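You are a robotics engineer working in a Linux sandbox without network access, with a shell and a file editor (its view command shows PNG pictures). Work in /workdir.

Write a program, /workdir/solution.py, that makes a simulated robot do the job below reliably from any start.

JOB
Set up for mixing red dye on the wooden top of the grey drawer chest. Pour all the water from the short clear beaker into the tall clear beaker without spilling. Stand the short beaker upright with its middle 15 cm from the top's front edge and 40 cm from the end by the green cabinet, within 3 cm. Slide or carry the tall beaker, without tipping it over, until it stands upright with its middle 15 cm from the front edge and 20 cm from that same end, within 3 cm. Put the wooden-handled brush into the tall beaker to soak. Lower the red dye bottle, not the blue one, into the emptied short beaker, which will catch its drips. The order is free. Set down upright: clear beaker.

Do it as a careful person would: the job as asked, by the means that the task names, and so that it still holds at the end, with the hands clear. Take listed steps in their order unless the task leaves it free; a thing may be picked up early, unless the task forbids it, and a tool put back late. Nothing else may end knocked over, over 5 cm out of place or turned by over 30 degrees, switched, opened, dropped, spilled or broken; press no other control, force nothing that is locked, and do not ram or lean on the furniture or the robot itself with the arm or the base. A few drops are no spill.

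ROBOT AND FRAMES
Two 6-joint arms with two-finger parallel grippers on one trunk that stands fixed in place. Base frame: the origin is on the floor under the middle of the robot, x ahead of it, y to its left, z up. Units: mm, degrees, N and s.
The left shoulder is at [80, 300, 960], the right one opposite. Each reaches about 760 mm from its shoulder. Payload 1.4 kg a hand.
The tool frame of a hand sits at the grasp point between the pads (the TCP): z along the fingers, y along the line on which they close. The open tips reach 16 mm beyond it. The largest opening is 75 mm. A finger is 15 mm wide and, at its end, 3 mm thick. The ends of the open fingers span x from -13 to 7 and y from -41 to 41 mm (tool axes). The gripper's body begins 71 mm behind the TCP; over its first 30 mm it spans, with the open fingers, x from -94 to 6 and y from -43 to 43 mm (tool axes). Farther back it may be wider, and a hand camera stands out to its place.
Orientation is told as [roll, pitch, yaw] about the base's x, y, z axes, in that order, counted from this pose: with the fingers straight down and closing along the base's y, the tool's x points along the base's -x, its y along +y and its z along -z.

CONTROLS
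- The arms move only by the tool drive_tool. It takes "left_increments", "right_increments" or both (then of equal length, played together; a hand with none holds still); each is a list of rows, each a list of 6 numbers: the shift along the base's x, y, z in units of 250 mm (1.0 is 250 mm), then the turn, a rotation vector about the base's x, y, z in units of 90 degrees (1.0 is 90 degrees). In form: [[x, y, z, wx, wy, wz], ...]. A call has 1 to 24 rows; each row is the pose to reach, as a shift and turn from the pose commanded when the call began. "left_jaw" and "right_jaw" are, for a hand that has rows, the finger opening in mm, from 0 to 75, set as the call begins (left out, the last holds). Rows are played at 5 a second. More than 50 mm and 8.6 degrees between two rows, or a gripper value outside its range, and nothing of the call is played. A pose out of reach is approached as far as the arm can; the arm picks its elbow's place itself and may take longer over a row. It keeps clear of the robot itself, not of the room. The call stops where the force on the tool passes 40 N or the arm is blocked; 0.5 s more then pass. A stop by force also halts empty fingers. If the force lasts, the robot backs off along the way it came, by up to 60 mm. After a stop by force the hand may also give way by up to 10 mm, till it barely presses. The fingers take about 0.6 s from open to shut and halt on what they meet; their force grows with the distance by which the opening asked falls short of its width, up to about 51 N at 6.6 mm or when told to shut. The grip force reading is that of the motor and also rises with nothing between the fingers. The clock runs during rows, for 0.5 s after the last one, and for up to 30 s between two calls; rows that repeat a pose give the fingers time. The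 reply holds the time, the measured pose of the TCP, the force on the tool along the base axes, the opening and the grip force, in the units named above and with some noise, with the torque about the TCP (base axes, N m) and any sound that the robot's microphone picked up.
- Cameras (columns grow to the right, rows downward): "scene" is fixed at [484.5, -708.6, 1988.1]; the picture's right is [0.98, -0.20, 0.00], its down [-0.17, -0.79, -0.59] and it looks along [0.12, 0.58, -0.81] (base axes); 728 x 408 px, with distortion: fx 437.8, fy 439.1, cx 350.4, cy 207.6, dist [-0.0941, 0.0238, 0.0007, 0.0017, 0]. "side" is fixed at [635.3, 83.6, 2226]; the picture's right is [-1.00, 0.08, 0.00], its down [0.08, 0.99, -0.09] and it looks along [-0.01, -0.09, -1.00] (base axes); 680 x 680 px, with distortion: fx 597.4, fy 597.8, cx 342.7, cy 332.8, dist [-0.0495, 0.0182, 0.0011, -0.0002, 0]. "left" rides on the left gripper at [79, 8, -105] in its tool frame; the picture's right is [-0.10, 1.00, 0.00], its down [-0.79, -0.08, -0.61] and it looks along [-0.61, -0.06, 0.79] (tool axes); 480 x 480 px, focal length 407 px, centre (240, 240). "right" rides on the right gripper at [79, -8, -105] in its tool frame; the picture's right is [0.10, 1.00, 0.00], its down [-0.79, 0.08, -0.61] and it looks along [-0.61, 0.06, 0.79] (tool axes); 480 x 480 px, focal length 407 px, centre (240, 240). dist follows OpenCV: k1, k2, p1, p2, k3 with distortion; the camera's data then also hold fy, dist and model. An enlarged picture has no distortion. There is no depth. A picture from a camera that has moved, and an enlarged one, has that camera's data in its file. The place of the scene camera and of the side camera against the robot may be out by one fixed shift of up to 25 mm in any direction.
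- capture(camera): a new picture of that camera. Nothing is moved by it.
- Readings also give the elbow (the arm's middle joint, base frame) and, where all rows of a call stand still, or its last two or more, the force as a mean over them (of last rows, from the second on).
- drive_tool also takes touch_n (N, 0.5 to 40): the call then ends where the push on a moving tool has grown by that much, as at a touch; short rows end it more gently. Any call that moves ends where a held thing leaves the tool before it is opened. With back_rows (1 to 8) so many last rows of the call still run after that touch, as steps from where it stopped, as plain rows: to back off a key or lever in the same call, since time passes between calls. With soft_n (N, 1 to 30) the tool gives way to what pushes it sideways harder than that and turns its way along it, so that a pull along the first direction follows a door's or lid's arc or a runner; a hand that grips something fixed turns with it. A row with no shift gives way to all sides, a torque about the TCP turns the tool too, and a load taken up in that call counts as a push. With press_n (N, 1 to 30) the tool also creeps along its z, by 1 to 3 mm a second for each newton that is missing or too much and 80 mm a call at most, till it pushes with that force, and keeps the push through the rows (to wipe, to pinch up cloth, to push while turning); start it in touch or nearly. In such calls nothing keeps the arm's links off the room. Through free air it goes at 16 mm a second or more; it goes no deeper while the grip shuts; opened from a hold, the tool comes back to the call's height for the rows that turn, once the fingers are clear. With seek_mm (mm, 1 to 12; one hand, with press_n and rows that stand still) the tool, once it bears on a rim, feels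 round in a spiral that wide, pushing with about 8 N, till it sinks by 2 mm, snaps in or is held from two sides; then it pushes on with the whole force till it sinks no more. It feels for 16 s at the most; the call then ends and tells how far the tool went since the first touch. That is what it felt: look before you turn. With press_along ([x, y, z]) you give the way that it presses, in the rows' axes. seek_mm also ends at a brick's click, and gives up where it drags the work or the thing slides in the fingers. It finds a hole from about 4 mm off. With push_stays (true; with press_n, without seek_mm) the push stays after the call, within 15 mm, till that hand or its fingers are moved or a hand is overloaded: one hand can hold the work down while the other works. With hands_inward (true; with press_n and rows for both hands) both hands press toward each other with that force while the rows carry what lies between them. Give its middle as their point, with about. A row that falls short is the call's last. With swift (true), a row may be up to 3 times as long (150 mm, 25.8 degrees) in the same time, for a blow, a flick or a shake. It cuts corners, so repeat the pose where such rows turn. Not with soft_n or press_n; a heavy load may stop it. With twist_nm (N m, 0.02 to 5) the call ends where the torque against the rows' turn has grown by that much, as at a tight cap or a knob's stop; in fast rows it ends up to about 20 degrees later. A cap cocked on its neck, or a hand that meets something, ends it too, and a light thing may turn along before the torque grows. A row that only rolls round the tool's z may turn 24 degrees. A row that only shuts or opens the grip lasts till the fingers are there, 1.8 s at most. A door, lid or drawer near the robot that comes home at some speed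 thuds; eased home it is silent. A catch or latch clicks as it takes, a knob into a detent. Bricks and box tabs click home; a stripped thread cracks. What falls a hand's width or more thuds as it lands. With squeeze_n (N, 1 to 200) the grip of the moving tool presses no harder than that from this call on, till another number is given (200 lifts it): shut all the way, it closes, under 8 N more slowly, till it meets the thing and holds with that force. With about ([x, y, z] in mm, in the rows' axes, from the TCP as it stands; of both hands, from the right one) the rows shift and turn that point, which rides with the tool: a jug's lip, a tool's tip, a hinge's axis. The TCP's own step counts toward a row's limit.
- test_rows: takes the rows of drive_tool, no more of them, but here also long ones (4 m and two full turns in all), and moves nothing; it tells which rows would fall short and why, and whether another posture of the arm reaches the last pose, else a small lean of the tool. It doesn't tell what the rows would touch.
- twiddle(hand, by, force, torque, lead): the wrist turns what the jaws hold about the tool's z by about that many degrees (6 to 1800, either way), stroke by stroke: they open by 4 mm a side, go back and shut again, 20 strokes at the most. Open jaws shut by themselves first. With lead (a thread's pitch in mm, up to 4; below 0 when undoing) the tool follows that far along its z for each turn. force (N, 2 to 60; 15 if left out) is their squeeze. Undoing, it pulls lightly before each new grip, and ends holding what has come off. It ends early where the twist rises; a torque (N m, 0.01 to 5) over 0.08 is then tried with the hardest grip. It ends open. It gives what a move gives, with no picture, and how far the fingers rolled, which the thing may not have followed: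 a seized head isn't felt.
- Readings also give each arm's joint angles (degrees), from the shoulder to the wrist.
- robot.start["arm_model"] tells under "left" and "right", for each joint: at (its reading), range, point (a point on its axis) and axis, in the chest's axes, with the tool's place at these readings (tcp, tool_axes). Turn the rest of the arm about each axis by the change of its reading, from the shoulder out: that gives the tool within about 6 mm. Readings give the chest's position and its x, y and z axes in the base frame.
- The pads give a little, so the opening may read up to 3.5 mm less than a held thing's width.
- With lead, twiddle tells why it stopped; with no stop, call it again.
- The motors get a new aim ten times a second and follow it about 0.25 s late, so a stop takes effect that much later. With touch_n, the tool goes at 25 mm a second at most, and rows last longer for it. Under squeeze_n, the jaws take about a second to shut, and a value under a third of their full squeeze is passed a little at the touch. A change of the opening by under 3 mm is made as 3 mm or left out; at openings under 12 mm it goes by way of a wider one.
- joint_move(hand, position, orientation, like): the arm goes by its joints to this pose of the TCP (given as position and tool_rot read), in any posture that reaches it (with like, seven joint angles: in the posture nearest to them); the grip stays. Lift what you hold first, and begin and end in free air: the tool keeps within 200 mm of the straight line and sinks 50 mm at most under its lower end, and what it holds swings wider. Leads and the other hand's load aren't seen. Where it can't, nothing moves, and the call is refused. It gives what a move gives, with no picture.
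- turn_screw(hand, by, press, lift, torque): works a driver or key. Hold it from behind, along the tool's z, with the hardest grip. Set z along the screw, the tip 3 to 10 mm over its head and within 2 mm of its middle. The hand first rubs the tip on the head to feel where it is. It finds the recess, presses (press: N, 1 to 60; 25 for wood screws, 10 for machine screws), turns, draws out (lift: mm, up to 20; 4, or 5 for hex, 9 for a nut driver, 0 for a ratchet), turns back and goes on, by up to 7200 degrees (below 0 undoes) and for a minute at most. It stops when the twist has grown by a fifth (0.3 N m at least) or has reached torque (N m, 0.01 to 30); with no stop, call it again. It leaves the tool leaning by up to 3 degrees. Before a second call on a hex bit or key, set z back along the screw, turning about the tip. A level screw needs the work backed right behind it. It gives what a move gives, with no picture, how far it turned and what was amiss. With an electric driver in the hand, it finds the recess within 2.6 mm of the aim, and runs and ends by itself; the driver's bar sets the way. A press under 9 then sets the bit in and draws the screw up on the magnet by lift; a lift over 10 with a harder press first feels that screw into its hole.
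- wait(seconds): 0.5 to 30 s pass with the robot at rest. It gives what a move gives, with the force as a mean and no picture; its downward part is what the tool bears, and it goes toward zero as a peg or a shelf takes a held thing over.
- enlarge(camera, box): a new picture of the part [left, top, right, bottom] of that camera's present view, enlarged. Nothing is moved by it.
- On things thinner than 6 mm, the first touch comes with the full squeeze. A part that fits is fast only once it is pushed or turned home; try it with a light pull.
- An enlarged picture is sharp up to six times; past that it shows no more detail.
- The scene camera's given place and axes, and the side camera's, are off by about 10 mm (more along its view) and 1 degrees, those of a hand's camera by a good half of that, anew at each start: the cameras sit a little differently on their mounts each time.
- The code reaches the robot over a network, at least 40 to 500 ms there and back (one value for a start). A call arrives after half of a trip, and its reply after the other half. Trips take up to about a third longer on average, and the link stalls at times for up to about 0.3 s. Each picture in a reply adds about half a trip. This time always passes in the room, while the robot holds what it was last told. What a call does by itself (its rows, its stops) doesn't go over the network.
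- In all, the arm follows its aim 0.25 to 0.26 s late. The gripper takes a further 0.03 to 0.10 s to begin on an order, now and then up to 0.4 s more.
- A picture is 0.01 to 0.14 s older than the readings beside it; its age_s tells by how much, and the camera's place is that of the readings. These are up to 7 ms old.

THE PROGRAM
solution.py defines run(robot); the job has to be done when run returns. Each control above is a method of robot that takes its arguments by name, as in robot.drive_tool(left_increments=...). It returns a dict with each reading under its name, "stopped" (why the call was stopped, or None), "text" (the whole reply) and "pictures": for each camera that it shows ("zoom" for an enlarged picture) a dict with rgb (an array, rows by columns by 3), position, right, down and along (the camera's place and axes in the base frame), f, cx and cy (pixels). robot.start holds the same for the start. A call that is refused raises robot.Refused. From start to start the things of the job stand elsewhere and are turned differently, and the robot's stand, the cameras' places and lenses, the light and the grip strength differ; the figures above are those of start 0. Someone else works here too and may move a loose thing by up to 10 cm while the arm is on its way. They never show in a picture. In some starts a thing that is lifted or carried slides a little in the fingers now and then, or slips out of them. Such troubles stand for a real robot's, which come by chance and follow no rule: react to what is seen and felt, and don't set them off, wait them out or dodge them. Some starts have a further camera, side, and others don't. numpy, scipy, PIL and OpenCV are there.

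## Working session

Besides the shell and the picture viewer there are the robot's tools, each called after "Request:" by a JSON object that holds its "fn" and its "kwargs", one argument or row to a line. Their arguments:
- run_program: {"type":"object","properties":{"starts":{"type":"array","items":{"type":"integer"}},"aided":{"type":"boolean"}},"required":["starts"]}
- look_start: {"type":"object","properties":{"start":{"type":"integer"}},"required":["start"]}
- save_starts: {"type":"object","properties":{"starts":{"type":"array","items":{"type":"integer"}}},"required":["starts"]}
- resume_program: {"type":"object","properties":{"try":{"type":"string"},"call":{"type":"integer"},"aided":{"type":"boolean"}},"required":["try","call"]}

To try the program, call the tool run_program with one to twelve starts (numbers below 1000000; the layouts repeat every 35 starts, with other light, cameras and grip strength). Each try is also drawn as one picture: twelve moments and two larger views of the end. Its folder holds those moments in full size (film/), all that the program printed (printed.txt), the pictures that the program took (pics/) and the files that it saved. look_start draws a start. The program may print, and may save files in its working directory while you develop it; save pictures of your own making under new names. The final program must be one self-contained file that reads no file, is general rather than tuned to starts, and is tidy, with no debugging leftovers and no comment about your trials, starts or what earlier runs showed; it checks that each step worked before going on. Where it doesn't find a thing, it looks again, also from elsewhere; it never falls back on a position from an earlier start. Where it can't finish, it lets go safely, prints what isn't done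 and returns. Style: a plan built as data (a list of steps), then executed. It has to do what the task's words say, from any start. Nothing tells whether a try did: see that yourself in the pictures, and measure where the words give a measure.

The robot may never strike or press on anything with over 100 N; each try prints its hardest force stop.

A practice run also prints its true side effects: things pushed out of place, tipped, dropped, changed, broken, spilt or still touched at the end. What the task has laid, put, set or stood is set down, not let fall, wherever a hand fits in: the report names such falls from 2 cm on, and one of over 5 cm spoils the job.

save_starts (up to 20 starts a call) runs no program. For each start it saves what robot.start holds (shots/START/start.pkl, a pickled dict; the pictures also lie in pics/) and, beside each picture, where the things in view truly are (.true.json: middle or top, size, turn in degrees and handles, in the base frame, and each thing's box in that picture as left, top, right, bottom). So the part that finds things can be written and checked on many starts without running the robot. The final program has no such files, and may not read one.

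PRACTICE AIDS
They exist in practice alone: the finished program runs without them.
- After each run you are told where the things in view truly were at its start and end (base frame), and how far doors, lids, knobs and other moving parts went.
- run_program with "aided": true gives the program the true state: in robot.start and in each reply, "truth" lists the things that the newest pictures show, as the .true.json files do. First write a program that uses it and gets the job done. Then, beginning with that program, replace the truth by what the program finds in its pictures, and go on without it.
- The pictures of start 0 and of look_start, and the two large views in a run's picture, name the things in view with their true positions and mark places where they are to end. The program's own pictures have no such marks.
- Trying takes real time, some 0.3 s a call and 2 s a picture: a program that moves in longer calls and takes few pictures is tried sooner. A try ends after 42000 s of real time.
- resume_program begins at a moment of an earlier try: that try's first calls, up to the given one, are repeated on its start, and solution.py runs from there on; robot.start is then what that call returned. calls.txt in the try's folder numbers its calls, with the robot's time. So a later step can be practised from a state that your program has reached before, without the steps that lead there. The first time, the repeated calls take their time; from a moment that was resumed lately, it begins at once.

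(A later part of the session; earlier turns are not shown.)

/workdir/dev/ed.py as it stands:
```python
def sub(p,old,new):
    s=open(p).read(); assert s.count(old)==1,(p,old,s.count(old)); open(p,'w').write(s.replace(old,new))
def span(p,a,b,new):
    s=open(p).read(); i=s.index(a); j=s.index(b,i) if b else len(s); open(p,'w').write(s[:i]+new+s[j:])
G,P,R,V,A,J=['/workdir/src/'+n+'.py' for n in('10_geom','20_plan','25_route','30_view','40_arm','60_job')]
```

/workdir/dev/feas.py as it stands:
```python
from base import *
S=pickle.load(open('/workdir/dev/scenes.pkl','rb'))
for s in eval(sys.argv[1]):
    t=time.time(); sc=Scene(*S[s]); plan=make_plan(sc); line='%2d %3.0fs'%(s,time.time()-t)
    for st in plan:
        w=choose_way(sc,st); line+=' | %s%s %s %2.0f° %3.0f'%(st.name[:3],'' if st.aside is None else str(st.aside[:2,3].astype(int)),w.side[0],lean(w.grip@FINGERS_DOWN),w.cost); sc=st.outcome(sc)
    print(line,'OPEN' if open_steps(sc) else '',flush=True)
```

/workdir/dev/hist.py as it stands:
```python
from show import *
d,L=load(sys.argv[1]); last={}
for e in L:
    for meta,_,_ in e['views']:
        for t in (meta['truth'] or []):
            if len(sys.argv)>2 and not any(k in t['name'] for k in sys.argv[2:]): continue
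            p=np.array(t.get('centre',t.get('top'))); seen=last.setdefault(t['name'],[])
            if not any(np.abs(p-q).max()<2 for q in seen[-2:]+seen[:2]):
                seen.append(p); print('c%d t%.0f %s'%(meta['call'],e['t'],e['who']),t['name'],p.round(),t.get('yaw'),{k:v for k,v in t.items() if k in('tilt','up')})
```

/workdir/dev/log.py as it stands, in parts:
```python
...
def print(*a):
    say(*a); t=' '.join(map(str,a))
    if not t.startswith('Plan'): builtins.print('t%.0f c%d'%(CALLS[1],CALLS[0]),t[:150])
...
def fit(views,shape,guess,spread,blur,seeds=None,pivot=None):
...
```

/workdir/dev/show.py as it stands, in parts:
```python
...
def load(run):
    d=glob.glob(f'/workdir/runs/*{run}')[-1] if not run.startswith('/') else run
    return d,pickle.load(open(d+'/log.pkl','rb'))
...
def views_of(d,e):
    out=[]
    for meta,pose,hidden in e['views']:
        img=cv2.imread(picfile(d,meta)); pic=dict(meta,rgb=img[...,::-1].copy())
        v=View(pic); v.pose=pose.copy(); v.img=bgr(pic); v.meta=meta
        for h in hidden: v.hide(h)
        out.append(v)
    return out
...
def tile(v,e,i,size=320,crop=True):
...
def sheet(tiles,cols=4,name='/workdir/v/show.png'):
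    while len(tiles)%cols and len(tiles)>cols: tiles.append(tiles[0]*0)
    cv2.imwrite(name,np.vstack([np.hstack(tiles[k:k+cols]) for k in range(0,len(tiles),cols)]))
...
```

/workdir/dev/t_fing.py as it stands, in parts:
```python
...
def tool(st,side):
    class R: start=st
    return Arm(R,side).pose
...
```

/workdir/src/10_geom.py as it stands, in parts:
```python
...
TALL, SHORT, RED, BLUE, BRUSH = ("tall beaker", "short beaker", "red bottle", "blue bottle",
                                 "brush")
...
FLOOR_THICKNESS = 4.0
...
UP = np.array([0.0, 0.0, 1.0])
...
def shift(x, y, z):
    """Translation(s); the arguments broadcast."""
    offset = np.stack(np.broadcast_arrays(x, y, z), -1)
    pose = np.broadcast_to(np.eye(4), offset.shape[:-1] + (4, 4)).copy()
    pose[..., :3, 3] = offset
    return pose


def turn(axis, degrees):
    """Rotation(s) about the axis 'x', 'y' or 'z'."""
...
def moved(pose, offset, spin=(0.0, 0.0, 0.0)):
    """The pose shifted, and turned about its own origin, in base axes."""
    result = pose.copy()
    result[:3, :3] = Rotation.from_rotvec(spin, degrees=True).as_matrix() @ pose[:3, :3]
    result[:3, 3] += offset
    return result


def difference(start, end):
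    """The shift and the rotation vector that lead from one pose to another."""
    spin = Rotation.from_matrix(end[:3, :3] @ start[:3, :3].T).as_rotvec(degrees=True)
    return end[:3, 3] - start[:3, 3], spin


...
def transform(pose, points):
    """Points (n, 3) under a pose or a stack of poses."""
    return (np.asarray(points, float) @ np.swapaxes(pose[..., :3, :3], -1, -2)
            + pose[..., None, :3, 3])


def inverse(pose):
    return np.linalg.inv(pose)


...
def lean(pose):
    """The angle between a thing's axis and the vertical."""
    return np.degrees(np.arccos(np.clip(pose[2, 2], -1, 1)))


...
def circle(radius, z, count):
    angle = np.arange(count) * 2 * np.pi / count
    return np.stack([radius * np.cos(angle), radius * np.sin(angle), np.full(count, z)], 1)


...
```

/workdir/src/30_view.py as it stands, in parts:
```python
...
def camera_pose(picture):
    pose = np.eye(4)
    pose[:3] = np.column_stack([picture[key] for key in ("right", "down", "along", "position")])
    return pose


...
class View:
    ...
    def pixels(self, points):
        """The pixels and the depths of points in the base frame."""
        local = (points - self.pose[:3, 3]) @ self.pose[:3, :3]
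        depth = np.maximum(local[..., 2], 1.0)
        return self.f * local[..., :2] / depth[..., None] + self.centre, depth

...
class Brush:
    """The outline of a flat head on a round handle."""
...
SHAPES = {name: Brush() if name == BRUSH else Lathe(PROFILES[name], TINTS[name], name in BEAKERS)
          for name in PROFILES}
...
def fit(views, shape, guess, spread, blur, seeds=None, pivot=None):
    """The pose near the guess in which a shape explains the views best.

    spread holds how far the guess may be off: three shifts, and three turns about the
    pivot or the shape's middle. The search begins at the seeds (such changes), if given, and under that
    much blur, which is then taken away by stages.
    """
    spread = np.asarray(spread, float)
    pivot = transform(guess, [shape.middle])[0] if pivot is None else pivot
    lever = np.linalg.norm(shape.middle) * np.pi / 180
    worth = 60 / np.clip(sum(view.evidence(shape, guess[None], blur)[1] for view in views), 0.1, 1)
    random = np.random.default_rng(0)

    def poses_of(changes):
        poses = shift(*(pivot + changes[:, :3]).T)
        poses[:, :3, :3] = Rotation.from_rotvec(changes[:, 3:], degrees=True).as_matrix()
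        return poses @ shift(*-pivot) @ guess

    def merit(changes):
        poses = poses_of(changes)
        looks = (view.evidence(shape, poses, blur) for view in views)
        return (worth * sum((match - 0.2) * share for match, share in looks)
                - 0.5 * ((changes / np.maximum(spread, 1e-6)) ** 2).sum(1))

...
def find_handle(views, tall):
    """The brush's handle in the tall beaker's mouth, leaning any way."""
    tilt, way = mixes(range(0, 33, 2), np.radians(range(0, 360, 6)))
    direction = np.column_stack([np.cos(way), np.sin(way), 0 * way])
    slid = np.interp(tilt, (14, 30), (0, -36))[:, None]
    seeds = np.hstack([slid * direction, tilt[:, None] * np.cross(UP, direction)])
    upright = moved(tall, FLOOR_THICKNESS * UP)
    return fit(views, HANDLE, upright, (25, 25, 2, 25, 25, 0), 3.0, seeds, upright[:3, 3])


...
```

```bash
cd /workdir; sed -n 92,112p runs/015_start29/calls.txt | cut -c1-260; grep -v "^      \|handle" runs/015_start29/log.txt | cut -c1-170 | grep -A28 "== stand the tall beaker at its place: right" | head -40; ls runs/015_start29/film; ls dev
```

```text
92 165.9 s drive_tool
93 166.8 s drive_tool
94 166.9 s capture
95 167.7 s enlarge
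96 167.8 s enlarge
97 171.8 s drive_tool
98 172.7 s drive_tool
99 174.7 s drive_tool
100 175.7 s drive_tool
101 176.7 s drive_tool
102 177.6 s drive_tool
103 178.6 s drive_tool
104 180.9 s drive_tool
105 182.1 s drive_tool
106 183.9 s drive_tool
107 185.9 s drive_tool
108 190.8 s drive_tool
109 190.8 s enlarge
110 190.9 s enlarge
111 195.4 s enlarge
112 195.5 s enlarge
== stand the tall beaker at its place: right pitch 64 cost 23
    54 sight tall beaker m 0.67/0.60 [19.2, 4.9, 7.8, 0.1, -1.5, 0.0]
  realign [17.9  4.8]
== stand the tall beaker at its place: right pitch 67 cost 25
  settle right t146 c81 [682, -329, 1106] err [0, 0, 0, 0, 0, 0] lead [4, -4, 2, 0, 0, -1] w 39.6
    55 sight tall beaker m 0.77/0.22 [7.1, 2.8, 0.2, 0.4, -1.2, 0.0]
  settle right t149 c84 [696, -328, 1078] err [0, -1, 0, 0, 0, 0] lead [4, -1, -1, 0, 0, -1] w 39.6
  set_jaw right t151 c85 [697, -328, 1079] err [1, -2, 1, 0, 0, -1] lead [0, 0, 0, 0, 0, 0] w 3.9
  settle right t154 c87 [697, -327, 1110] err [0, -1, -2, 0, 1, 0] lead [0, 2, 12, 0, -1, 1] w 3.9
    56 check_hold tall beaker m 0.69/0.25 [10.2, 6.3, 1.0, 2.5, 2.0, -3.9]
  hold: lean 3.0 w 3.9 tcp in thing [ -9.5 -50.2 151.1] err [0, -1, -2, 0, 1, 0]
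  settle right t167 c93 [552, 100, 1104] err [0, 1, -3, 0, 0, 1] lead [-5, 3, 29, 2, -3, 1] w 3.9
    57 check_hold tall beaker m 0.70/0.25 [-1.4, -2.9, -1.1, 0.9, 0.4, 0.2]
  hold: lean 0.7 w 3.9 tcp in thing [ -6.1 -47.7 153.1] err [0, 1, -3, 0, 0, 1]
    58 check_load tall beaker m 0.47/1.15 [17.0, -12.1, -0.2, -2.4, 1.9, 0.7]
  realign [-19.6   8.9]
  settle right t173 c98 [532, 112, 1105] err [-1, 0, 1, 0, 0, 0] lead [-5, 2, 26, 2, -3, 0] w 3.9
  settle right t179 c103 [533, 113, 1086] err [0, 1, 3, 1, -1, 0] lead [-5, 0, 15, 0, -1, 1] w 3.9
  unload right t182 c105 [538, 116, 1086] err [0, 0, 1, 0, 0, 0] lead [0, 0, 0, 0, 0, 0] w 3.9
  set_jaw right t184 c106 [540, 115, 1086] err [2, -1, 1, 1, 0, 0] lead [0, 0, 0, 0, 0, 0] w 39.9
Setback: the tall beaker did not end at its place
Plan: stand the tall beaker at its place; pour the water and stand the short beaker at its place; put the red bottle into the short beaker; put the brush into the tall be
== stand the tall beaker at its place: left pitch 37 cost 12
    78 sight tall beaker m 0.67/0.72 [8.5, -13.6, 3.3, 1.8, -0.7, 0.0]
  realign [  7.9 -15.1]
== stand the tall beaker at its place: left pitch 40 cost 12
  settle left t208 c117 [504, 111, 1102] err [0, 1, 0, 0, 0, -1] lead [0, 0, 0, 0, 0, 0] w 40.0
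    79 sight tall beaker m 0.69/0.35 [3.3, 1.1, 2.5, 0.2, -1.0, 0.0]
  settle left t212 c120 [514, 110, 1058] err [-1, 0, -1, 0, 0, 0] lead [-1, 2, 10, 0, -2, 0] w 40.0
  set_jaw left t213 c121 [514, 110, 1060] err [0, 0, 1, 0, -1, 0] lead [0, 0, 0, 0, 0, 0] w 5.2
  settle left t217 c123 [514, 110, 1094] err [-1, 0, 0, 0, 0, 0] lead [2, -1, -3, 0, 1, 0] w 5.2
    80 check_hold tall beaker m 0.76/0.34 [9.1, -1.4, 3.8, 2.8, -0.0, -6.2]
00_0s.png
01_39s.png
02_67s.png
03_106s.png
04_132s.png
05_172s.png
06_216s.png
07_274s.png
08_341s.png
09_473s.png
10_584s.png
11_713s.png
base.py
bottle_fit.py
dbg.py
e1.py
e2.py
e3.py
e4.py
ed.py
f1.py
f2.py
feas.py
hist.py
kin0.py
lay.py
lib0.py
log.py
mk.sh
mont.py
ov.py
scenes.pkl
sheet.py
show.py
t_fing.py
t_rest.py
t_scenes.py
t_soak.py
t_sure.py
t_things.py
t_top.py
t_top2.py
```

```bash
cd /workdir/dev; export OMP_NUM_THREADS=1 OPENBLAS_NUM_THREADS=1; (python3 feas.py "range(0,18)" > /tmp/f1.txt &  python3 feas.py "range(18,35)" > /tmp/f2.txt; wait); cat /tmp/f1.txt /tmp/f2.txt
```

```text
 0   0s | tal l 70°  28 | sho l 43°  13 | red l 55°  12 | bru l 90°  12 
 1   2s | tal[540  90] r 73°  32 | tal l 49°  14 | sho l 55°  18 | red l 60°  12 | bru l 80°  14 
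 2   5s | tal[540  90] r 52°  15 | tal l 43°  12 | sho l 49°  14 | red l 50°  14 | bru l 90°  15 
 3   0s | tal r 61°  20 | sho r 58°  19 | red l 70°  13 | bru r 110°  17 
 4   0s | tal l 64°  23 | sho l 49°  14 | red l 55°  12 | bru l 95°  13 
 5   5s | bru[755  50] r 120°  18 | tal r 67°  25 | sho l 58°  19 | red l 75°  14 | bru r 100°  15 
 6   0s | tal l 61°  20 | sho l 49°  14 | red l 70°  15 | bru l 90°  13 
 7   5s | tal[540 155] r 64°  25 | tal l 70°  29 | sho l 61°  20 | red l 70°  20 | bru l 110°  24 
 8   4s | tal[605  90] r 58°  18 | sho l 58°  21 | red l 55°  12 | tal l 49°  21 | bru l 100°  16 
 9   6s | bru[ 64 245] l 90°  16 | tal l 76°  46 | sho l 40°  13 | red l 60°  12 | bru l 100°  22 
10   6s | tal[540  90] r 46°  13 | sho l 52°  15 | red l 85°  17 | tal l 43°  18 | bru l 90°  14 
11   0s | tal l 70°  31 | sho l 43°  13 | red l 80°  16 | bru l 90°  18 
12   3s | tal l 76°  43 | sho l 58°  19 | red l 60°  12 | bru l 80°  12 
13   5s | red[605  90] l 50°  12 | tal l 58°  19 | sho l 52°  16 | red l 50°  12 | bru l 105°  20 
14   0s | tal l 55°  17 | sho l 46°  13 | red l 60°  13 | bru l 85°  14 
15   0s | tal l 40°  12 | sho l 43°  13 | red l 75°  14 | bru l 85°  12 
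16   0s | tal l 67°  25 | sho l 43°  26 | red r 60°  14 | bru l 100°  18 
17   0s | tal l 70°  29 | sho l 49°  14 | red l 55°  12 | bru l 105°  27 
18   0s | tal r 76°  35 | sho l 58°  19 | red l 65°  13 | bru r 105°  16 
19   0s | tal r 46°  13 | sho r 55°  17 | red r 70°  13 | bru r 105°  28 
20   1s | tal l 76°  55 | sho l 49°  15 | red l 65°  13 | bru l 70°  17 
21   0s | tal r 61°  20 | sho r 46°  13 | red r 70°  13 | bru r 85°  13 
22   0s | tal r 55°  17 | sho r 64°  23 | red l 70°  13 | bru r 80°  20 
23   4s | red[ 85 285] l 55°  12 | tal l 76°  35 | sho l 52°  15 | red l 55°  12 | bru l 105°  16 
24   0s | tal r 70°  28 | sho l 49°  15 | red l 65°  13 | bru l 85°  14 
25   0s | tal r 52°  15 | sho r 61°  21 | red l 60°  12 | bru l 70°  21 
26   4s | tal[670  90] r 58°  18 | tal l 46°  13 | sho l 58°  18 | red l 60°  12 | bru l 110°  21 
27   5s | sho r 52°  15 | red l 65°  13 | tal r 70°  50 | bru l 75°  13 
28   0s | tal l 76°  36 | sho l 49°  14 | red l 55°  12 | bru r 110°  17 
29   5s | tal r 64°  23 | sho r 73°  33 | red l 65°  13 | bru r 110°  23 
30   6s | tal[540  90] r 49°  14 | sho l 55°  17 | red l 50°  12 | tal l 46°  19 | bru l 105°  15 
31   0s | tal l 70°  29 | sho l 52°  16 | red l 50°  12 | bru l 90°  12 
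32   0s | tal l 64°  23 | sho l 49°  14 | red l 80°  19 | bru l 100°  15 
33   0s | tal l 73°  33 | sho l 49°  14 | bru l 80°  12 | red l 80°  24 
34   0s | tal l 70°  30 | sho l 46°  14 | red l 55°  12 | bru l 85°  20 
```

```bash
cd /workdir; cat > dev/pinch.py <<'E'
import re,glob,sys
rows=[]
for f in sorted(sum((glob.glob('/workdir/runs/%s*/log.txt'%a) for a in sys.argv[1:]),[])):
    cur=None
    for l in open(f):
        m=re.match(r'== (.*): (\w+) pitch (\d+)',l)
        if m: cur=None if 'put the' in m[1] or 'beaker' not in m[1] else ['short' if 'short' in m[1] else 'tall ',int(m[3]),f.split('/')[-2]]; 
        if cur and l.startswith('  hold'):
            if len(cur)==3: rows.append(cur)
            m=re.match(r'  hold: lean (\S+) w (\S+) tcp in thing \[(.*?)\]',l); cur.append('l%3.0f w%s (%s)'%(float(m[1]),m[2],','.join('%.0f'%float(x) for x in m[3].split())))
        if cur and 'not in the fingers' in l:
            if len(cur)==3: rows.append(cur)
            cur.append('LOST')
for r in sorted(rows): print(*r[:5],'...',r[-1])
E
python3 dev/pinch.py 01
```

```text
short 43 011_start0 l  2 w6.0 (1,-35,88) l  0 w6.0 (0,-36,88) ... l  0 w5.5 (-1,-35,88)
short 46 011_start21 l  2 w6.2 (-2,-36,92) l  0 w6.2 (-0,-36,92) ... l  4 w4.7 (-2,-37,93)
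short 52 011_start12 l  1 w5.5 (-0,35,94) l  0 w5.5 (-0,35,94) ... l  0 w5.5 (-0,35,94)
short 52 011_start8 l  1 w6.5 (6,-36,94) l  0 w6.5 (5,-37,93) ... l  1 w5.6 (-2,-36,94)
short 55 015_start27 l  3 w6.2 (-6,-36,94) l  0 w6.0 (-10,-38,93) ... l  6 w5.8 (-6,-36,93)
short 58 011_start1 l  4 w8.0 (2,35,90) l  2 w8.0 (-1,36,90) ... l  1 w7.3 (-2,36,90)
short 61 011_start12 l  1 w7.3 (3,-37,94) l  0 w7.3 (3,-36,94) ... l  0 w6.8 (2,-36,95)
short 61 015_start5 l 12 w5.1 (2,-37,95) l  1 w5.1 (-2,-36,94) ... l  2 w3.7 (-9,-37,99)
short 76 015_start29 l  5 w3.9 (-6,-38,104) l  0 w3.9 (-7,-38,104) ... l 20 w3.3 (-8,-40,95)
tall  40 015_start29 l  5 w5.2 (-1,-46,134) l  0 w5.2 (-2,-46,134) ... l  0 w5.2 (-2,-46,134)
tall  49 011_start1 l  3 w5.2 (7,47,140) l  0 w5.2 (4,47,140) ... l  0 w5.2 (4,47,140)
tall  49 011_start12 l  2 w5.3 (7,47,140) l  1 w5.3 (6,46,140) ... l  1 w5.3 (6,46,140)
tall  49 011_start8 l  4 w4.7 (5,-47,144) l  0 w4.7 (6,-47,144) ... l  0 w4.7 (6,-47,144)
tall  58 011_start0 l  8 w5.5 (6,-47,142) l  1 w5.5 (4,-47,141) ... l  1 w5.5 (4,-47,141)
tall  58 011_start8 l  7 w4.7 (4,49,147) l  3 w4.0 (4,47,148) ... l  3 w4.0 (4,47,148)
tall  64 011_start21 l  3 w3.9 (1,-48,152) l  1 w3.9 (-2,-48,152) ... l  1 w3.9 (-2,-48,152)
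tall  67 015_start29 l  3 w3.9 (-10,-50,151) l  1 w3.9 (-6,-48,153) ... l  1 w3.9 (-6,-48,153)
tall  70 011_start0 l  3 w5.4 (1,-47,151) ... l  3 w5.4 (1,-47,151)
tall  70 015_start27 l  2 w5.7 (-6,-47,146) l  2 w5.7 (-5,-48,146) ... l  2 w5.7 (-5,-48,146)
tall  70 015_start5 l  5 w4.2 (-5,-48,153) l  0 w4.2 (-6,-48,153) ... l  0 w4.2 (-6,-48,153)
tall  70 015_start5 l  6 w3.5 (-12,-49,152) ... l  6 w3.5 (-12,-49,152)
tall  76 011_start1 l  3 w4.8 (0,-48,153) l  0 w4.8 (-1,-47,152) ... l  0 w4.8 (-1,-47,152)
tall  76 011_start12 l  4 w4.8 (-0,48,152) l  1 w4.8 (-2,48,151) ... l  1 w4.8 (-2,48,151)
```

```bash
cd /workdir/dev; export OMP_NUM_THREADS=1; for s in 0 1 8 12 21; do echo "## $s"; python3 hist.py 011_start$s measuring | head -4; done; diff <(sed -n '/^def grips/,/^def lookout/p' ../runs/011_start1/solution.py) <(sed -n '/^def grips/,/^def lookout/p' ../runs/015_start5/solution.py);  diff <(sed -n '/def pick/,/def pour/p' ../runs/011_start1/solution.py) <(sed -n '/def pick/,/def pour/p' ../runs/015_start5/solution.py); grep -h "sight tall\|check_hold tall" ../runs/011_start{0,1,8,12,21}/log.txt | head -40
```

```text
## 0
c2 t4 tie_to_fingers measuring beaker [621. -32. 995.] -148.0 {'tilt': 0}
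c25 t36 check_hold measuring beaker [ 626.  -38. 1029.] -155.0 {'tilt': 1}
c28 t42 search measuring beaker [572. -47. 995.] -117.0 {'tilt': 0}
c34 t55 confirm measuring beaker [571.   3. 995.] -116.0 {'tilt': 0}
## 1
c2 t5 tie_to_fingers measuring beaker [695. -76. 995.] 89.0 {'tilt': 0}
c14 t23 confirm measuring beaker [680. -18. 995.] 88.0 {'tilt': 0}
c15 t23 confirm measuring beaker [676.  -3. 995.] 89.0 {'tilt': 0}
c38 t58 check_hold measuring beaker [ 687.    3. 1029.] 77.0 {'tilt': 1}
## 8
c2 t4 tie_to_fingers measuring beaker [ 630. -139.  995.] 86.0 {'tilt': 0}
c26 t46 check_hold measuring beaker [ 643. -138. 1036.] 98.0 {'tilt': 4}
c30 t54 check_hold measuring beaker [ 426. -106. 1020.] 93.0 {'tilt': 3}
c42 t75 search measuring beaker [ 415. -114.  995.] 93.0 {'tilt': 0}
## 12
c2 t5 tie_to_fingers measuring beaker [669. -29. 995.] -82.0 {'tilt': 0}
c39 t64 check_hold measuring beaker [ 686.  -25. 1030.] -61.0 {'tilt': 3}
c43 t71 check_hold measuring beaker [ 499.  -46. 1018.] -64.0 {'tilt': 5}
c53 t88 search measuring beaker [488. -51. 995.] -66.0 {'tilt': 0}
## 21
c2 t5 tie_to_fingers measuring beaker [ 584. -622.  995.] 174.0 {'tilt': 0}
c26 t45 check_hold measuring beaker [ 595. -629. 1030.] 157.0 {'tilt': 3}
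c31 t57 check_hold measuring beaker [ 508. -294. 1019.] -163.0 {'tilt': 4}
c42 t79 search measuring beaker [ 505. -280.  995.] -162.0 {'tilt': 0}
1,2c1,3
< def grips(name):
<     """The ways to hold a thing: tool poses in its frame, and a cost for each."""
---
> def grips(name, container):
>     """The ways to hold a thing that goes into this container, or into none: tool poses in
>     its frame, and a cost for each."""
4c5
<         pitch, hand = (a.ravel() for a in np.meshgrid(np.arange(25.0, 77, 3), (-1, 1)))
---
>         pitch, hand = mixes(np.arange(25, 77, 3), (-1, 1))
13,15c14,18
<         pitch = np.arange(55.0, 116, 5)
<         tools = (shift(0.0, 0.0, BRUSH_GRIP) @ turn("y", -pitch) @ FINGERS_DOWN
<                  @ shift(0.0, 0.0, -7.0))
---
>         pitch, height, flip = mixes(np.arange(55, 116, 5), [BRUSH_GRIP], [0])
>         if not container:
>             pitch, height, flip = mixes((60, 75, 90, 105, 120), (80, 115, 150), (0, 180))
>         tools = (shift(0.0, 0.0, height) @ turn("y", -pitch) @ FINGERS_DOWN
>                  @ shift(0.0, 0.0, -7.0) @ turn("z", flip))
19c19
<         arm.settle()
---
>         arm.settle(most=12.0)
    16 sight tall beaker m 0.71/0.65 [-2.9, -12.9, 11.3, -1.5, -1.0, 0.1]
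    17 sight tall beaker m 0.89/0.20 [1.8, 0.8, -0.2, -1.3, -1.5, 0.2]
    18 check_hold tall beaker m 0.78/0.25 [1.7, -1.2, 0.2, 0.3, -0.1, -0.8]
    45 sight tall beaker m 0.81/0.57 [1.3, 0.1, 8.3, -2.0, 0.1, 0.2]
    46 sight tall beaker m 0.82/0.26 [2.2, -1.5, -1.9, -0.4, -0.4, 0.3]
    47 check_hold tall beaker m 0.86/0.27 [6.5, 1.4, 7.7, -0.1, -7.1, 1.4]
    48 check_hold tall beaker m 0.72/0.30 [3.1, -1.3, 0.3, -0.9, -0.9, -0.6]
    27 sight tall beaker m 0.74/0.61 [-10.8, 14.4, 4.4, -0.6, -1.4, 0.5]
    28 sight tall beaker m 0.73/0.21 [-1.3, -5.4, 4.1, -0.0, 0.4, 0.0]
    29 check_hold tall beaker m 0.67/0.26 [5.6, 3.4, 1.3, 1.9, -2.3, -0.6]
    30 check_hold tall beaker m 0.58/0.26 [1.0, 0.6, 0.3, 0.1, 0.1, -0.3]
    46 sight tall beaker m 0.69/0.67 [4.8, -8.6, 10.9, -0.8, -2.1, 0.2]
    47 sight tall beaker m 0.70/0.30 [-1.2, -0.2, -2.1, 0.0, 0.3, -0.9]
    48 check_hold tall beaker m 0.72/0.33 [-0.5, -1.6, 2.4, -1.8, -0.3, -1.2]
    49 check_hold tall beaker m 0.79/0.32 [3.9, 0.4, 0.2, 0.1, 0.0, 1.4]
    16 sight tall beaker m 0.75/0.55 [-1.8, 8.3, 4.6, -1.8, -1.8, -0.3]
    17 sight tall beaker m 0.63/0.24 [0.4, 1.4, 3.7, -0.1, -0.7, -0.2]
    18 check_hold tall beaker m 0.74/0.24 [4.9, -4.2, 2.8, -2.4, -2.5, 0.8]
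    19 check_hold tall beaker m 0.80/0.25 [2.9, 3.7, -1.4, 1.8, -2.7, 0.0]
    54 sight tall beaker m 0.74/0.58 [-1.5, -2.8, 3.3, 0.1, -1.0, -0.5]
    55 sight tall beaker m 0.74/0.26 [4.3, 2.1, 1.3, -0.6, 0.3, -0.1]
    56 check_hold tall beaker m 0.86/0.28 [4.7, 2.6, 1.0, 3.4, -2.6, -0.2]
    57 check_hold tall beaker m 0.82/0.28 [-0.5, -0.6, -0.2, -0.4, -0.0, -0.8]
    16 sight tall beaker m 0.61/0.61 [-1.7, 15.8, 3.0, 1.2, 2.4, -1.2]
    17 sight tall beaker m 0.32/0.16 [2.6, -3.5, -2.0, 0.4, -0.2, -0.0]
    33 sight tall beaker m 0.72/0.55 [-4.0, -3.7, 10.0, 2.8, 3.2, 0.3]
    34 sight tall beaker m 0.43/0.18 [-2.9, 0.1, 2.4, -0.1, -0.2, 0.2]
    35 check_hold tall beaker m 0.72/0.24 [13.2, 1.5, 3.7, -0.1, -6.8, 2.1]
    36 check_hold tall beaker m 0.70/0.25 [0.6, 2.5, -0.2, 1.1, 0.3, -0.2]
    52 sight tall beaker m 0.80/0.55 [4.7, -3.3, -3.5, 0.5, 1.1, 0.4]
    53 sight tall beaker m 0.75/0.29 [1.1, 4.1, 1.9, 0.3, 0.3, -0.5]
    54 check_hold tall beaker m 0.84/0.30 [-1.5, -1.8, 2.8, -1.9, 0.3, -0.6]
    55 check_hold tall beaker m 0.86/0.30 [2.2, -0.3, 0.2, -0.5, 0.0, 0.6]
    16 sight tall beaker m 0.80/0.58 [11.4, -16.5, 7.5, -0.2, -1.7, -1.1]
    17 sight tall beaker m 0.72/0.22 [-0.8, -0.7, 3.0, -0.5, -0.3, -0.3]
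    18 check_hold tall beaker m 0.75/0.22 [5.8, 0.7, -1.2, 2.3, -1.4, -1.7]
    19 check_hold tall beaker m 0.77/0.23 [2.9, -1.6, -0.9, -1.0, 0.2, -0.9]
```

```bash
cd /workdir/dev; export OMP_NUM_THREADS=1; cat > t_brush.py <<'E'
from show import *
cases=[]
for d in sorted(glob.glob('/workdir/runs/01[1-9]*')):
    try: d,L=load(d)
    except Exception as x: continue
    for i,e in enumerate(L):
        if e['who']=='check_load' and e['name']==BRUSH and lean(e['guess'])<45:
            tr=[t for m,_,_ in e['views'] for t in (m['truth'] or []) if 'brush' in t['name']]
            print(d[-12:],i,'m %.2f/%.2f'%(e['match'],e['share']),tr[:1])
E
python3 t_brush.py; ls ../runs/010_start14
```

```text
s/011_start1 116 m 0.17/0.80 [{'name': 'cement brush', 'centre': [545.0, 304.0, 1165.0], 'size': [188.0, 28.0, 16.0], 'yaw': -142.0, 'tilt': 88, 'foot_top_z': [1071.0, 1260.0]}]
/011_start21 86 m 0.22/2.00 [{'name': 'cement brush', 'centre': [514.0, -277.0, 1161.0], 'size': [188.0, 28.0, 16.0], 'yaw': -89.0, 'tilt': 90, 'foot_top_z': [1067.0, 1256.0]}]
s/011_start8 142 m 0.33/1.93 [{'name': 'cement brush', 'centre': [524.0, 265.0, 1181.0], 'size': [188.0, 28.0, 16.0], 'yaw': -92.0, 'tilt': 90, 'foot_top_z': [1086.0, 1276.0]}]
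/015_start27 123 m 0.14/1.28 [{'name': 'cement brush', 'centre': [511.0, 188.0, 1172.0], 'size': [188.0, 28.0, 16.0], 'yaw': -159.0, 'tilt': 89, 'foot_top_z': [1078.0, 1266.0]}]
/015_start29 288 m 0.14/1.94 [{'name': 'cement brush', 'centre': [511.0, 119.0, 1165.0], 'size': [188.0, 28.0, 16.0], 'yaw': -114.0, 'tilt': 80, 'foot_top_z': [1070.0, 1259.0]}]
s/015_start5 169 m 0.24/1.87 [{'name': 'cement brush', 'centre': [508.0, 172.0, 1172.0], 'size': [188.0, 28.0, 16.0], 'yaw': -36.0, 'tilt': 90, 'foot_top_z': [1078.0, 1266.0]}]
calls.txt
film.png
log.pkl
printed.txt
solution.py
```

```bash
cd /workdir/dev; cp -r ../src ../src_015; export OMP_NUM_THREADS=1; python3 - <<'E'
from ed import *
span(V,'''    spread holds how far the guess''','''    lever = np''','''    spread holds how far the guess may be off: three shifts and three turns in the frame
    pivot, or else in base axes about the shape's middle. The search begins at the seeds
    (such changes), if given, and under that much blur, which is then taken away by stages.
    """
    spread = np.asarray(spread, float)
    pivot = shift(*transform(guess, [shape.middle])[0]) if pivot is None else pivot
''')
span(V,'''        poses = shift(*(pivot + changes''','''    def merit''','''        poses = shift(*changes[:, :3].T)
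        poses[:, :3, :3] = Rotation.from_rotvec(changes[:, 3:], degrees=True).as_matrix()
        return pivot @ poses @ (inverse(pivot) @ guess)

''')
sub(V,"3.0, seeds, upright[:3, 3])","3.0, seeds, upright)")
sub(V,"upright = moved(tall, FLOOR_THICKNESS * UP)","upright = shift(*tall[:3, 3] + FLOOR_THICKNESS * UP)")
E
cat >> show.py <<'E'
def tool_of(L,e):
    meta=e['views'][0][0]
    mount=[x['views'][0][1] for x in L if x['who']=='tie_to_fingers' and x['views'][0][0]['cam']==meta['cam']][0]
    return camera_pose(meta)@inverse(mount)
def true_of(e,key):
    r=[t for m,_,_ in e['views'] for t in (m['truth'] or []) if key in t['name']]
    return r[0] if r else None
E
cat > t_brush.py <<'E'
from show import *
tiles=[]; rnd=np.random.default_rng(1)
for d in sorted(glob.glob('/workdir/runs/01[1-9]*')):
    try: d,L=load(d)
    except Exception as x: continue
    for i,e in enumerate(L):
        if e['who']=='check_load' and e['name']==BRUSH and lean(e['guess'])<45:
            holds=[x for x in L[:i] if x['who']=='check_hold'][-2:]
            held=inverse(tool_of(L,holds[0]))@holds[0]['guess']; tool=tool_of(L,holds[1])
            guess=tool@held; vs=views_of(d,e)
            tall=[x for x in L[i:] if x['who']=='confirm' and x['name']==TALL][0]
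            tb,tt=true_of(e,'brush'),true_of(e,'measuring')
            want=tall['pose'][:3,3]+75*UP+np.array(tb['centre'])-tt['centre']
            mid=lambda p:transform(p,[Brush.middle])[0]
            print(d[-12:],holds[0]['views'][0][0]['cam'],'true tilt',tb['tilt'],'nominal lean %.0f'%lean(guess),(mid(guess)-want).round())
            for views in (vs,vs[:1]):
                for off in (0,12,-25):
                    r=fit(views,SHAPES[BRUSH],tool@turn('y',off)@held,(8,8,8,3,12,3),5.0,pivot=tool)
                    print('    ',len(views),off,'m %.2f/%.2f lean %.0f'%(r.match,r.in_sight,lean(r.pose)),(mid(r.pose)-want).round(),end='')
                    if off==0 and len(views)==2: tiles+=[tile(v,dict(e,guess=guess,pose=r.pose,match=r.match),i) for v in vs]
                print()
sheet(tiles)
E
python3 t_brush.py
```

```text
s/011_start1 left true tilt 88 nominal lean 2 [-11.   8.  14.]
     2 0 m 0.27/1.76 lean 4 [-11.  25.  18.]     2 12 m 0.31/1.57 lean 3 [-14.  23.  17.]     2 -25 m 0.25/1.38 lean 15 [ 8.  0. 18.]
     1 0 m 0.44/0.33 lean 1 [-13.   1.  12.]     1 12 m 0.45/0.33 lean 2 [-9.  2.  9.]     1 -25 m 0.47/0.33 lean 1 [-10.  -0.   8.]
/011_start21 right true tilt 90 nominal lean 1 [-10.  -5.  19.]
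     2 0 m 0.42/1.97 lean 1 [1. 9. 1.]     2 12 m 0.48/1.98 lean 3 [ 0.  6. -7.]     2 -25 m 0.46/1.97 lean 1 [ 0.  2. -6.]
     1 0 m 0.48/0.99 lean 1 [  1. -11.   5.]     1 12 m 0.50/0.99 lean 1 [  0. -10.   1.]     1 -25 m 0.50/0.99 lean 1 [  0. -12.   2.]
s/011_start8 left true tilt 90 nominal lean 2 [ 1.  7. -3.]
     2 0 m 0.45/1.96 lean 2 [ -0.   3. -12.]     2 12 m 0.45/1.96 lean 2 [  0.   3. -12.]     2 -25 m 0.44/1.95 lean 3 [  0.   1. -13.]
     1 0 m 0.41/0.97 lean 1 [ 1.  3. -3.]     1 12 m 0.39/0.98 lean 2 [ 1.  3. -7.]     1 -25 m 0.41/0.97 lean 1 [1. 4. 0.]
/015_start27 right true tilt 89 nominal lean 1 [  2. -11.   8.]
     2 0 m 0.44/1.19 lean 2 [-0.  3. -6.]     2 12 m 0.43/1.17 lean 2 [-0.  3. -7.]     2 -25 m 0.45/1.19 lean 2 [-0.  3. -6.]
     1 0 m 0.82/0.17 lean 2 [ -8. -10.   7.]     1 12 m 0.82/0.17 lean 2 [-7. -7.  5.]     1 -25 m 0.82/0.17 lean 3 [-6. -5.  3.]
/015_start29 right true tilt 80 nominal lean 9 [-11.   2.  11.]
     2 0 m 0.46/1.93 lean 7 [-3. -3. -2.]     2 12 m 0.46/1.93 lean 7 [-3. -2. -3.]     2 -25 m 0.47/1.94 lean 7 [-3. -3. -3.]
     1 0 m 0.59/0.95 lean 9 [-5. -8.  5.]     1 12 m 0.59/0.95 lean 9 [-5. -7.  4.]     1 -25 m 0.60/0.95 lean 9 [-4. -6.  3.]
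s/015_start5 right true tilt 90 nominal lean 8 [ -1. -17.   5.]
     2 0 m 0.31/1.68 lean 1 [-2. -2.  1.]     2 12 m 0.32/1.68 lean 2 [-2. -1. -1.]     2 -25 m 0.24/1.81 lean 17 [12. -0. 13.]
     1 0 m 0.50/0.85 lean 1 [ -3. -10.   4.]     1 12 m 0.50/0.85 lean 1 [-3. -9.  4.]     1 -25 m 0.50/0.85 lean 3 [ -4. -12.   4.]
```

View /workdir/v/show.png

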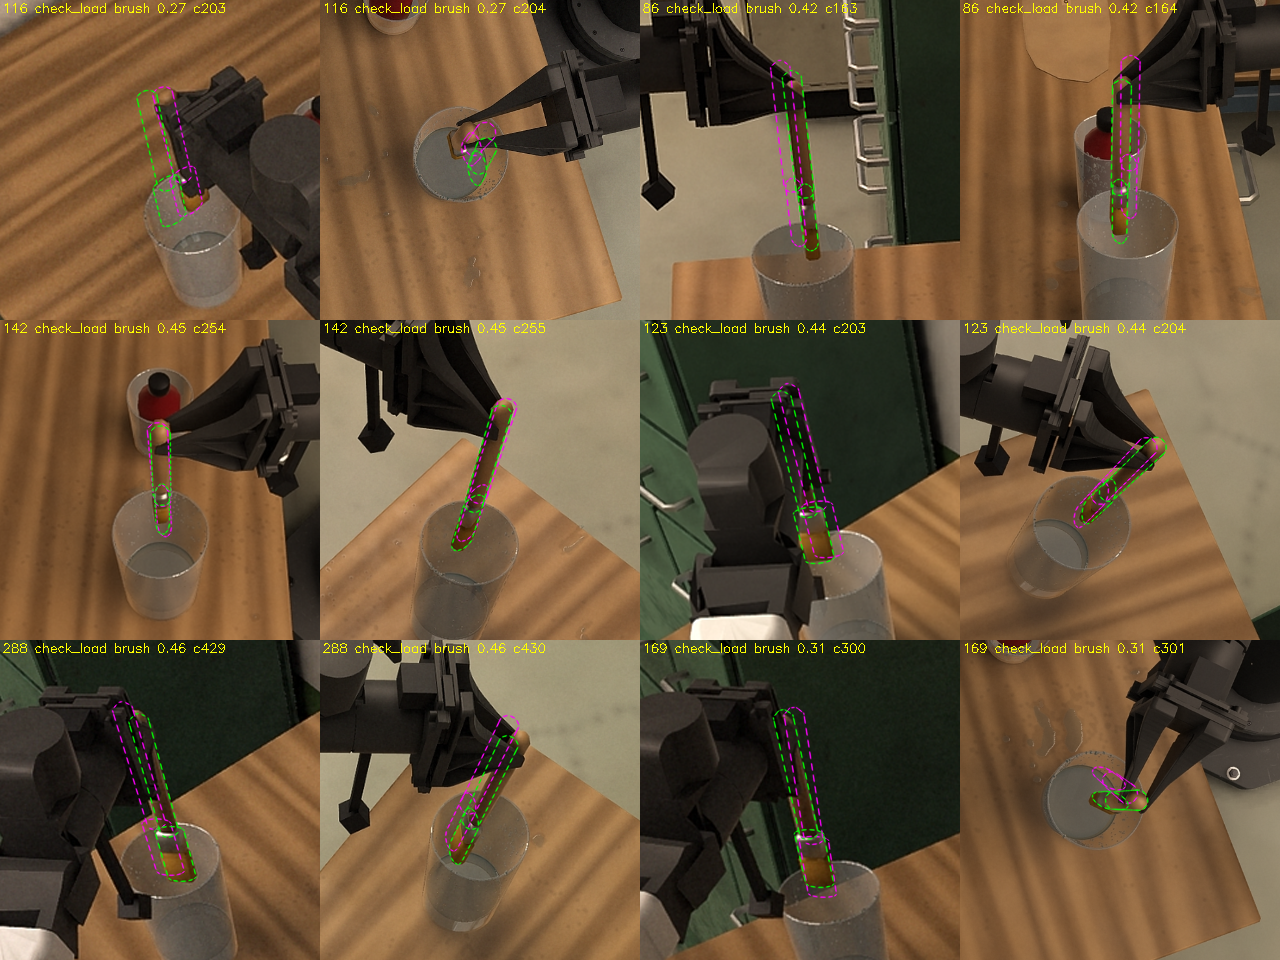

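```bash
cd /workdir/dev; export OMP_NUM_THREADS=1; cat > t_wet.py <<'E'
from show import *
tiles=[]
for run,i in(('015_start5',169),('011_start1',116),('011_start21',86)):
    d,L=load(run); e=L[i]; first=[x for x in L if x['who']=='search'][0]
    for x in(first,e): tiles+=[tile(views_of(d,x)[1],dict(e,who='search',pose=moved(e['pose'],-250*UP)),i,400)]
sheet(tiles,2)
E
python3 t_wet.py; cat > t_hold.py <<'E'
from show import *
for d in sorted(glob.glob('/workdir/runs/01[1-9]*')):
    try: d,L=load(d)
    except Exception as x: continue
    for i,e in enumerate(L):
        if e['who']=='sight': held=None
        if e['who']=='check_hold' and e['name']==BRUSH:
            tool=tool_of(L,e)
            if held is None: held=inverse(tool)@e['guess']
            if inverse(held)[2,3]<160 or e['spread'][0]>6: continue
            vs=views_of(d,e); tb=true_of(e,'brush')
            print(d[-12:],i,'true',tb and tb['tilt'],'nom %.0f'%abs(90-lean(tool@held)),end=' | ')
            for off in (0,-15,15,-30,30):
                g=tool@turn('y',off)@held
                r=fit(vs,SHAPES[BRUSH],g,(5,1,1,0.5,0,1),2.0,pivot=tool)
                print('%.2f'%r.match,end=' ')
            for off in (0,-25,25):
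                r=fit(vs,SHAPES[BRUSH],tool@turn('y',off)@held,(5,1,1,0.5,15,1),4.0,pivot=tool)
                o,s=difference(held,inverse(tool)@r.pose)
                print('| %.2f %4.0f'%(r.match,s[1]),inverse(inverse(tool)@r.pose)[:3,3].round(),end=' ')
            print()
E
python3 t_hold.py
```

```text
s/011_start1 114 true 4 nom 1 | 0.34 0.55 0.33 0.48 0.32 | 0.49  -34 [ -9.   1. 159.] | 0.42  -39 [ -9.   1. 160.] | 0.58   60 [ -6.   0. 166.] 
s/011_start1 115 true 88 nom 88 | 0.65 0.54 0.81 0.40 0.65 | 0.49  -22 [ -9.   1. 157.] | 0.32  -53 [-11.  -0. 163.] | 0.48   55 [-12.   1. 169.] 
/011_start21 84 true 6 nom 0 | 0.53 0.67 0.47 0.51 0.42 | 0.50  -27 [ -9.  -0. 158.] | 0.45  -48 [ -4.  -1. 170.] | 0.84   56 [  2.   2. 159.] 
/011_start21 85 true 90 nom 89 | 0.65 0.58 0.84 0.49 0.54 | 0.60   -8 [ -6.  -1. 157.] | 0.46  -53 [-11.  -0. 164.] | 0.72   52 [  8.  -2. 157.] 
s/011_start5 35 true 24 nom 0 | 0.86 0.81 0.83 0.60 0.90 | 0.82   29 [ -3.  -2. 166.] | 0.60  -26 [ -7.  -1. 153.] | 0.78   30 [ -5.  -2. 165.] 
s/011_start5 36 true 1 nom 0 | 0.80 0.57 0.82 0.61 0.84 | 0.88   30 [ -3.  -3. 165.] | 0.68  -23 [ -6.  -1. 153.] | 0.86   31 [ -4.  -1. 164.] 
s/011_start8 140 true 5 nom 2 | 0.50 0.67 0.52 0.62 0.65 | 0.69  -11 [ -6.  -0. 154.] | 0.69  -16 [ -8.  -0. 165.] | 0.84   49 [ -9.  -4. 170.] 
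s/011_start8 141 true 90 nom 88 | 0.79 0.59 0.75 0.50 0.41 | 0.58  -18 [ -6.  -0. 159.] | 0.38  -59 [ -9.  -1. 165.] | 0.80   49 [ -9.   1. 166.] 
/015_start27 121 true 1 nom 2 | 0.46 0.70 0.51 0.48 0.37 | 0.60  -21 [ -9.   0. 156.] | 0.57  -26 [ -8.   1. 156.] | 0.63   45 [ -9.  -3. 172.] 
/015_start27 122 true 89 nom 89 | 0.74 0.64 0.57 0.66 0.64 | 0.65  -32 [ -4.   0. 169.] | 0.41  -62 [ -4.   1. 168.] | 0.83   49 [-18.  -1. 172.] 
/015_start29 286 true 2 nom 0 | 0.62 0.49 0.62 0.35 0.70 | 0.39  -54 [ -8.  -0. 166.] | 0.42  -57 [ -9.  -0. 164.] | 0.72   47 [  8.  -1. 156.] 
/015_start29 287 true 80 nom 81 | 0.82 0.71 0.86 0.60 0.66 | 0.60  -57 [-11.  -0. 165.] | 0.60  -57 [-11.  -0. 164.] | 0.86   46 [  1.   0. 158.] 
s/015_start5 123 true 10 nom 2 | 0.44 0.64 0.45 0.38 0.41 | 0.62  -16 [ -7.  -1. 157.] | 0.33  -54 [  3.   1. 175.] | 0.71   51 [  6.  -1. 164.] 
s/015_start5 128 true 18 nom 9 | 0.47 0.51 0.34 0.36 0.24 | 0.60  -12 [ -7.  -0. 157.] | 0.34  -36 [ -6.   2. 169.] | 0.69   51 [  6.  -2. 165.] 
s/015_start5 145 true 13 nom 1 | 0.54 0.71 0.51 0.52 0.45 | 0.55  -21 [ -9.   1. 159.] | 0.47  -34 [-10.   1. 161.] | 0.56   58 [ -2.   1. 161.] 
s/015_start5 150 true 19 nom 8 | 0.56 0.66 0.47 0.47 0.36 | 0.44  -36 [-10.  -1. 161.] | 0.46  -37 [ -9.  -1. 161.] | 0.57   58 [ -1.   0. 160.] 
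s/015_start5 167 true 7 nom 2 | 0.46 0.63 0.55 0.49 0.56 | 0.58  -24 [-10.   1. 157.] | 0.27  -46 [ -6.   1. 167.] | 0.76   46 [  5.  -1. 164.] 
s/015_start5 168 true 90 nom 82 | 0.73 0.60 0.83 0.58 0.57 | 0.54  -46 [-10.   0. 162.] | 0.53  -58 [ -8.   0. 165.] | 0.81   -4 [ -7.   0. 168.] 
```

View /workdir/v/show.png

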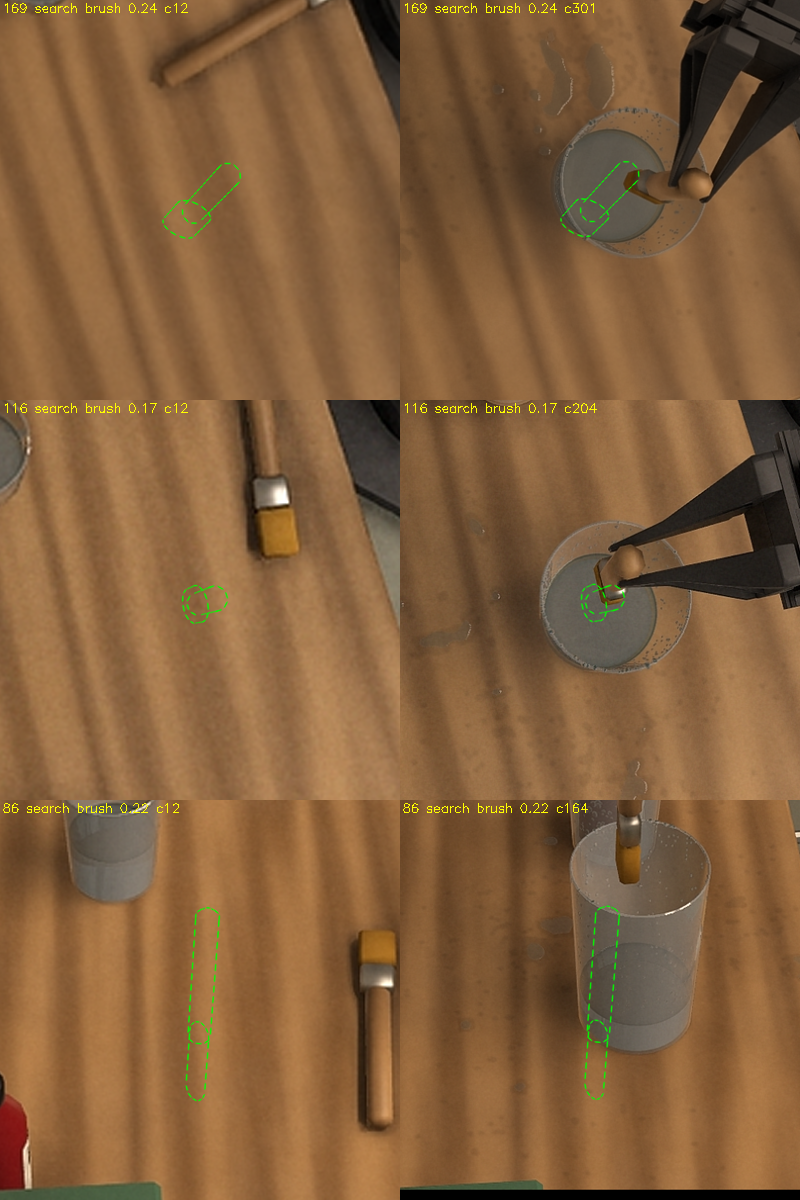

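```bash
cd /workdir/dev; export OMP_NUM_THREADS=1; python3 - <<'E'
from show import *
d,L=load('015_start5')
for t in L[169]['views'][1][0]['truth']: print(t)
tiles=[]
for run in ('015_start5','011_start1','011_start21','011_start8','015_start27','015_start29','011_start12','011_start0'):
    d,L=load(run)
    k=[i for i,e in enumerate(L) if e['who']=='check_hold' and lean(e['pose'])>95 and e['name']==SHORT][0]
    e=[x for x in L[k:] if x['who']=='search' and x['name']==TALL][0]
    v=views_of(d,e)[1]; p,dep=v.pixels(transform(e['pose'],[(0,0,30)])); w=int(380*v.f/dep[0]); s=430/w
    out=cv2.warpAffine(v.img,np.array([[s,0,-(p[0,0]-w/2)*s],[0,s,-(p[0,1]-w/2)*s]]),(430,430),flags=cv2.INTER_CUBIC)
    q=(v.pixels(np.array([[*L[k]['pose'][:2,3],920.]]))[0][0]-p[0]+w/2)*s
    cv2.circle(out,q.astype(int).tolist(),5,(0,255,0),1); cv2.putText(out,run,(2,12),0,.45,(0,255,255),1)
    tiles.append(out)
sheet(tiles,3)
E
```

```text
{'name': 'rinse beaker', 'centre': [537.0, -42.0, 970.0], 'size': [80.0, 78.0, 100.0], 'yaw': 177.0, 'tilt': 0, 'foot_top_z': [920.0, 1020.0]}
{'name': 'measuring beaker', 'centre': [513.0, 166.0, 995.0], 'size': [100.0, 98.0, 150.0], 'yaw': 87.0, 'tilt': 0, 'foot_top_z': [920.0, 1070.0]}
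{'name': 'pattern chest top', 'top': [712.0, -152.0, 920.0], 'size': [1000.0, 580.0], 'yaw': -84.0}
{'name': 'cement brush', 'centre': [508.0, 172.0, 1172.0], 'size': [188.0, 28.0, 16.0], 'yaw': -36.0, 'tilt': 90, 'foot_top_z': [1078.0, 1266.0]}
{'name': 'dye bottle', 'centre': [542.0, -41.0, 989.0], 'size': [52.0, 51.0, 130.0], 'yaw': -176.0, 'tilt': 0, 'foot_top_z': [924.0, 1054.0]}
{'name': 'dye bottle', 'centre': [775.0, 333.0, 985.0], 'size': [52.0, 51.0, 130.0], 'yaw': 96.0, 'tilt': 0, 'foot_top_z': [920.0, 1050.0]}
```

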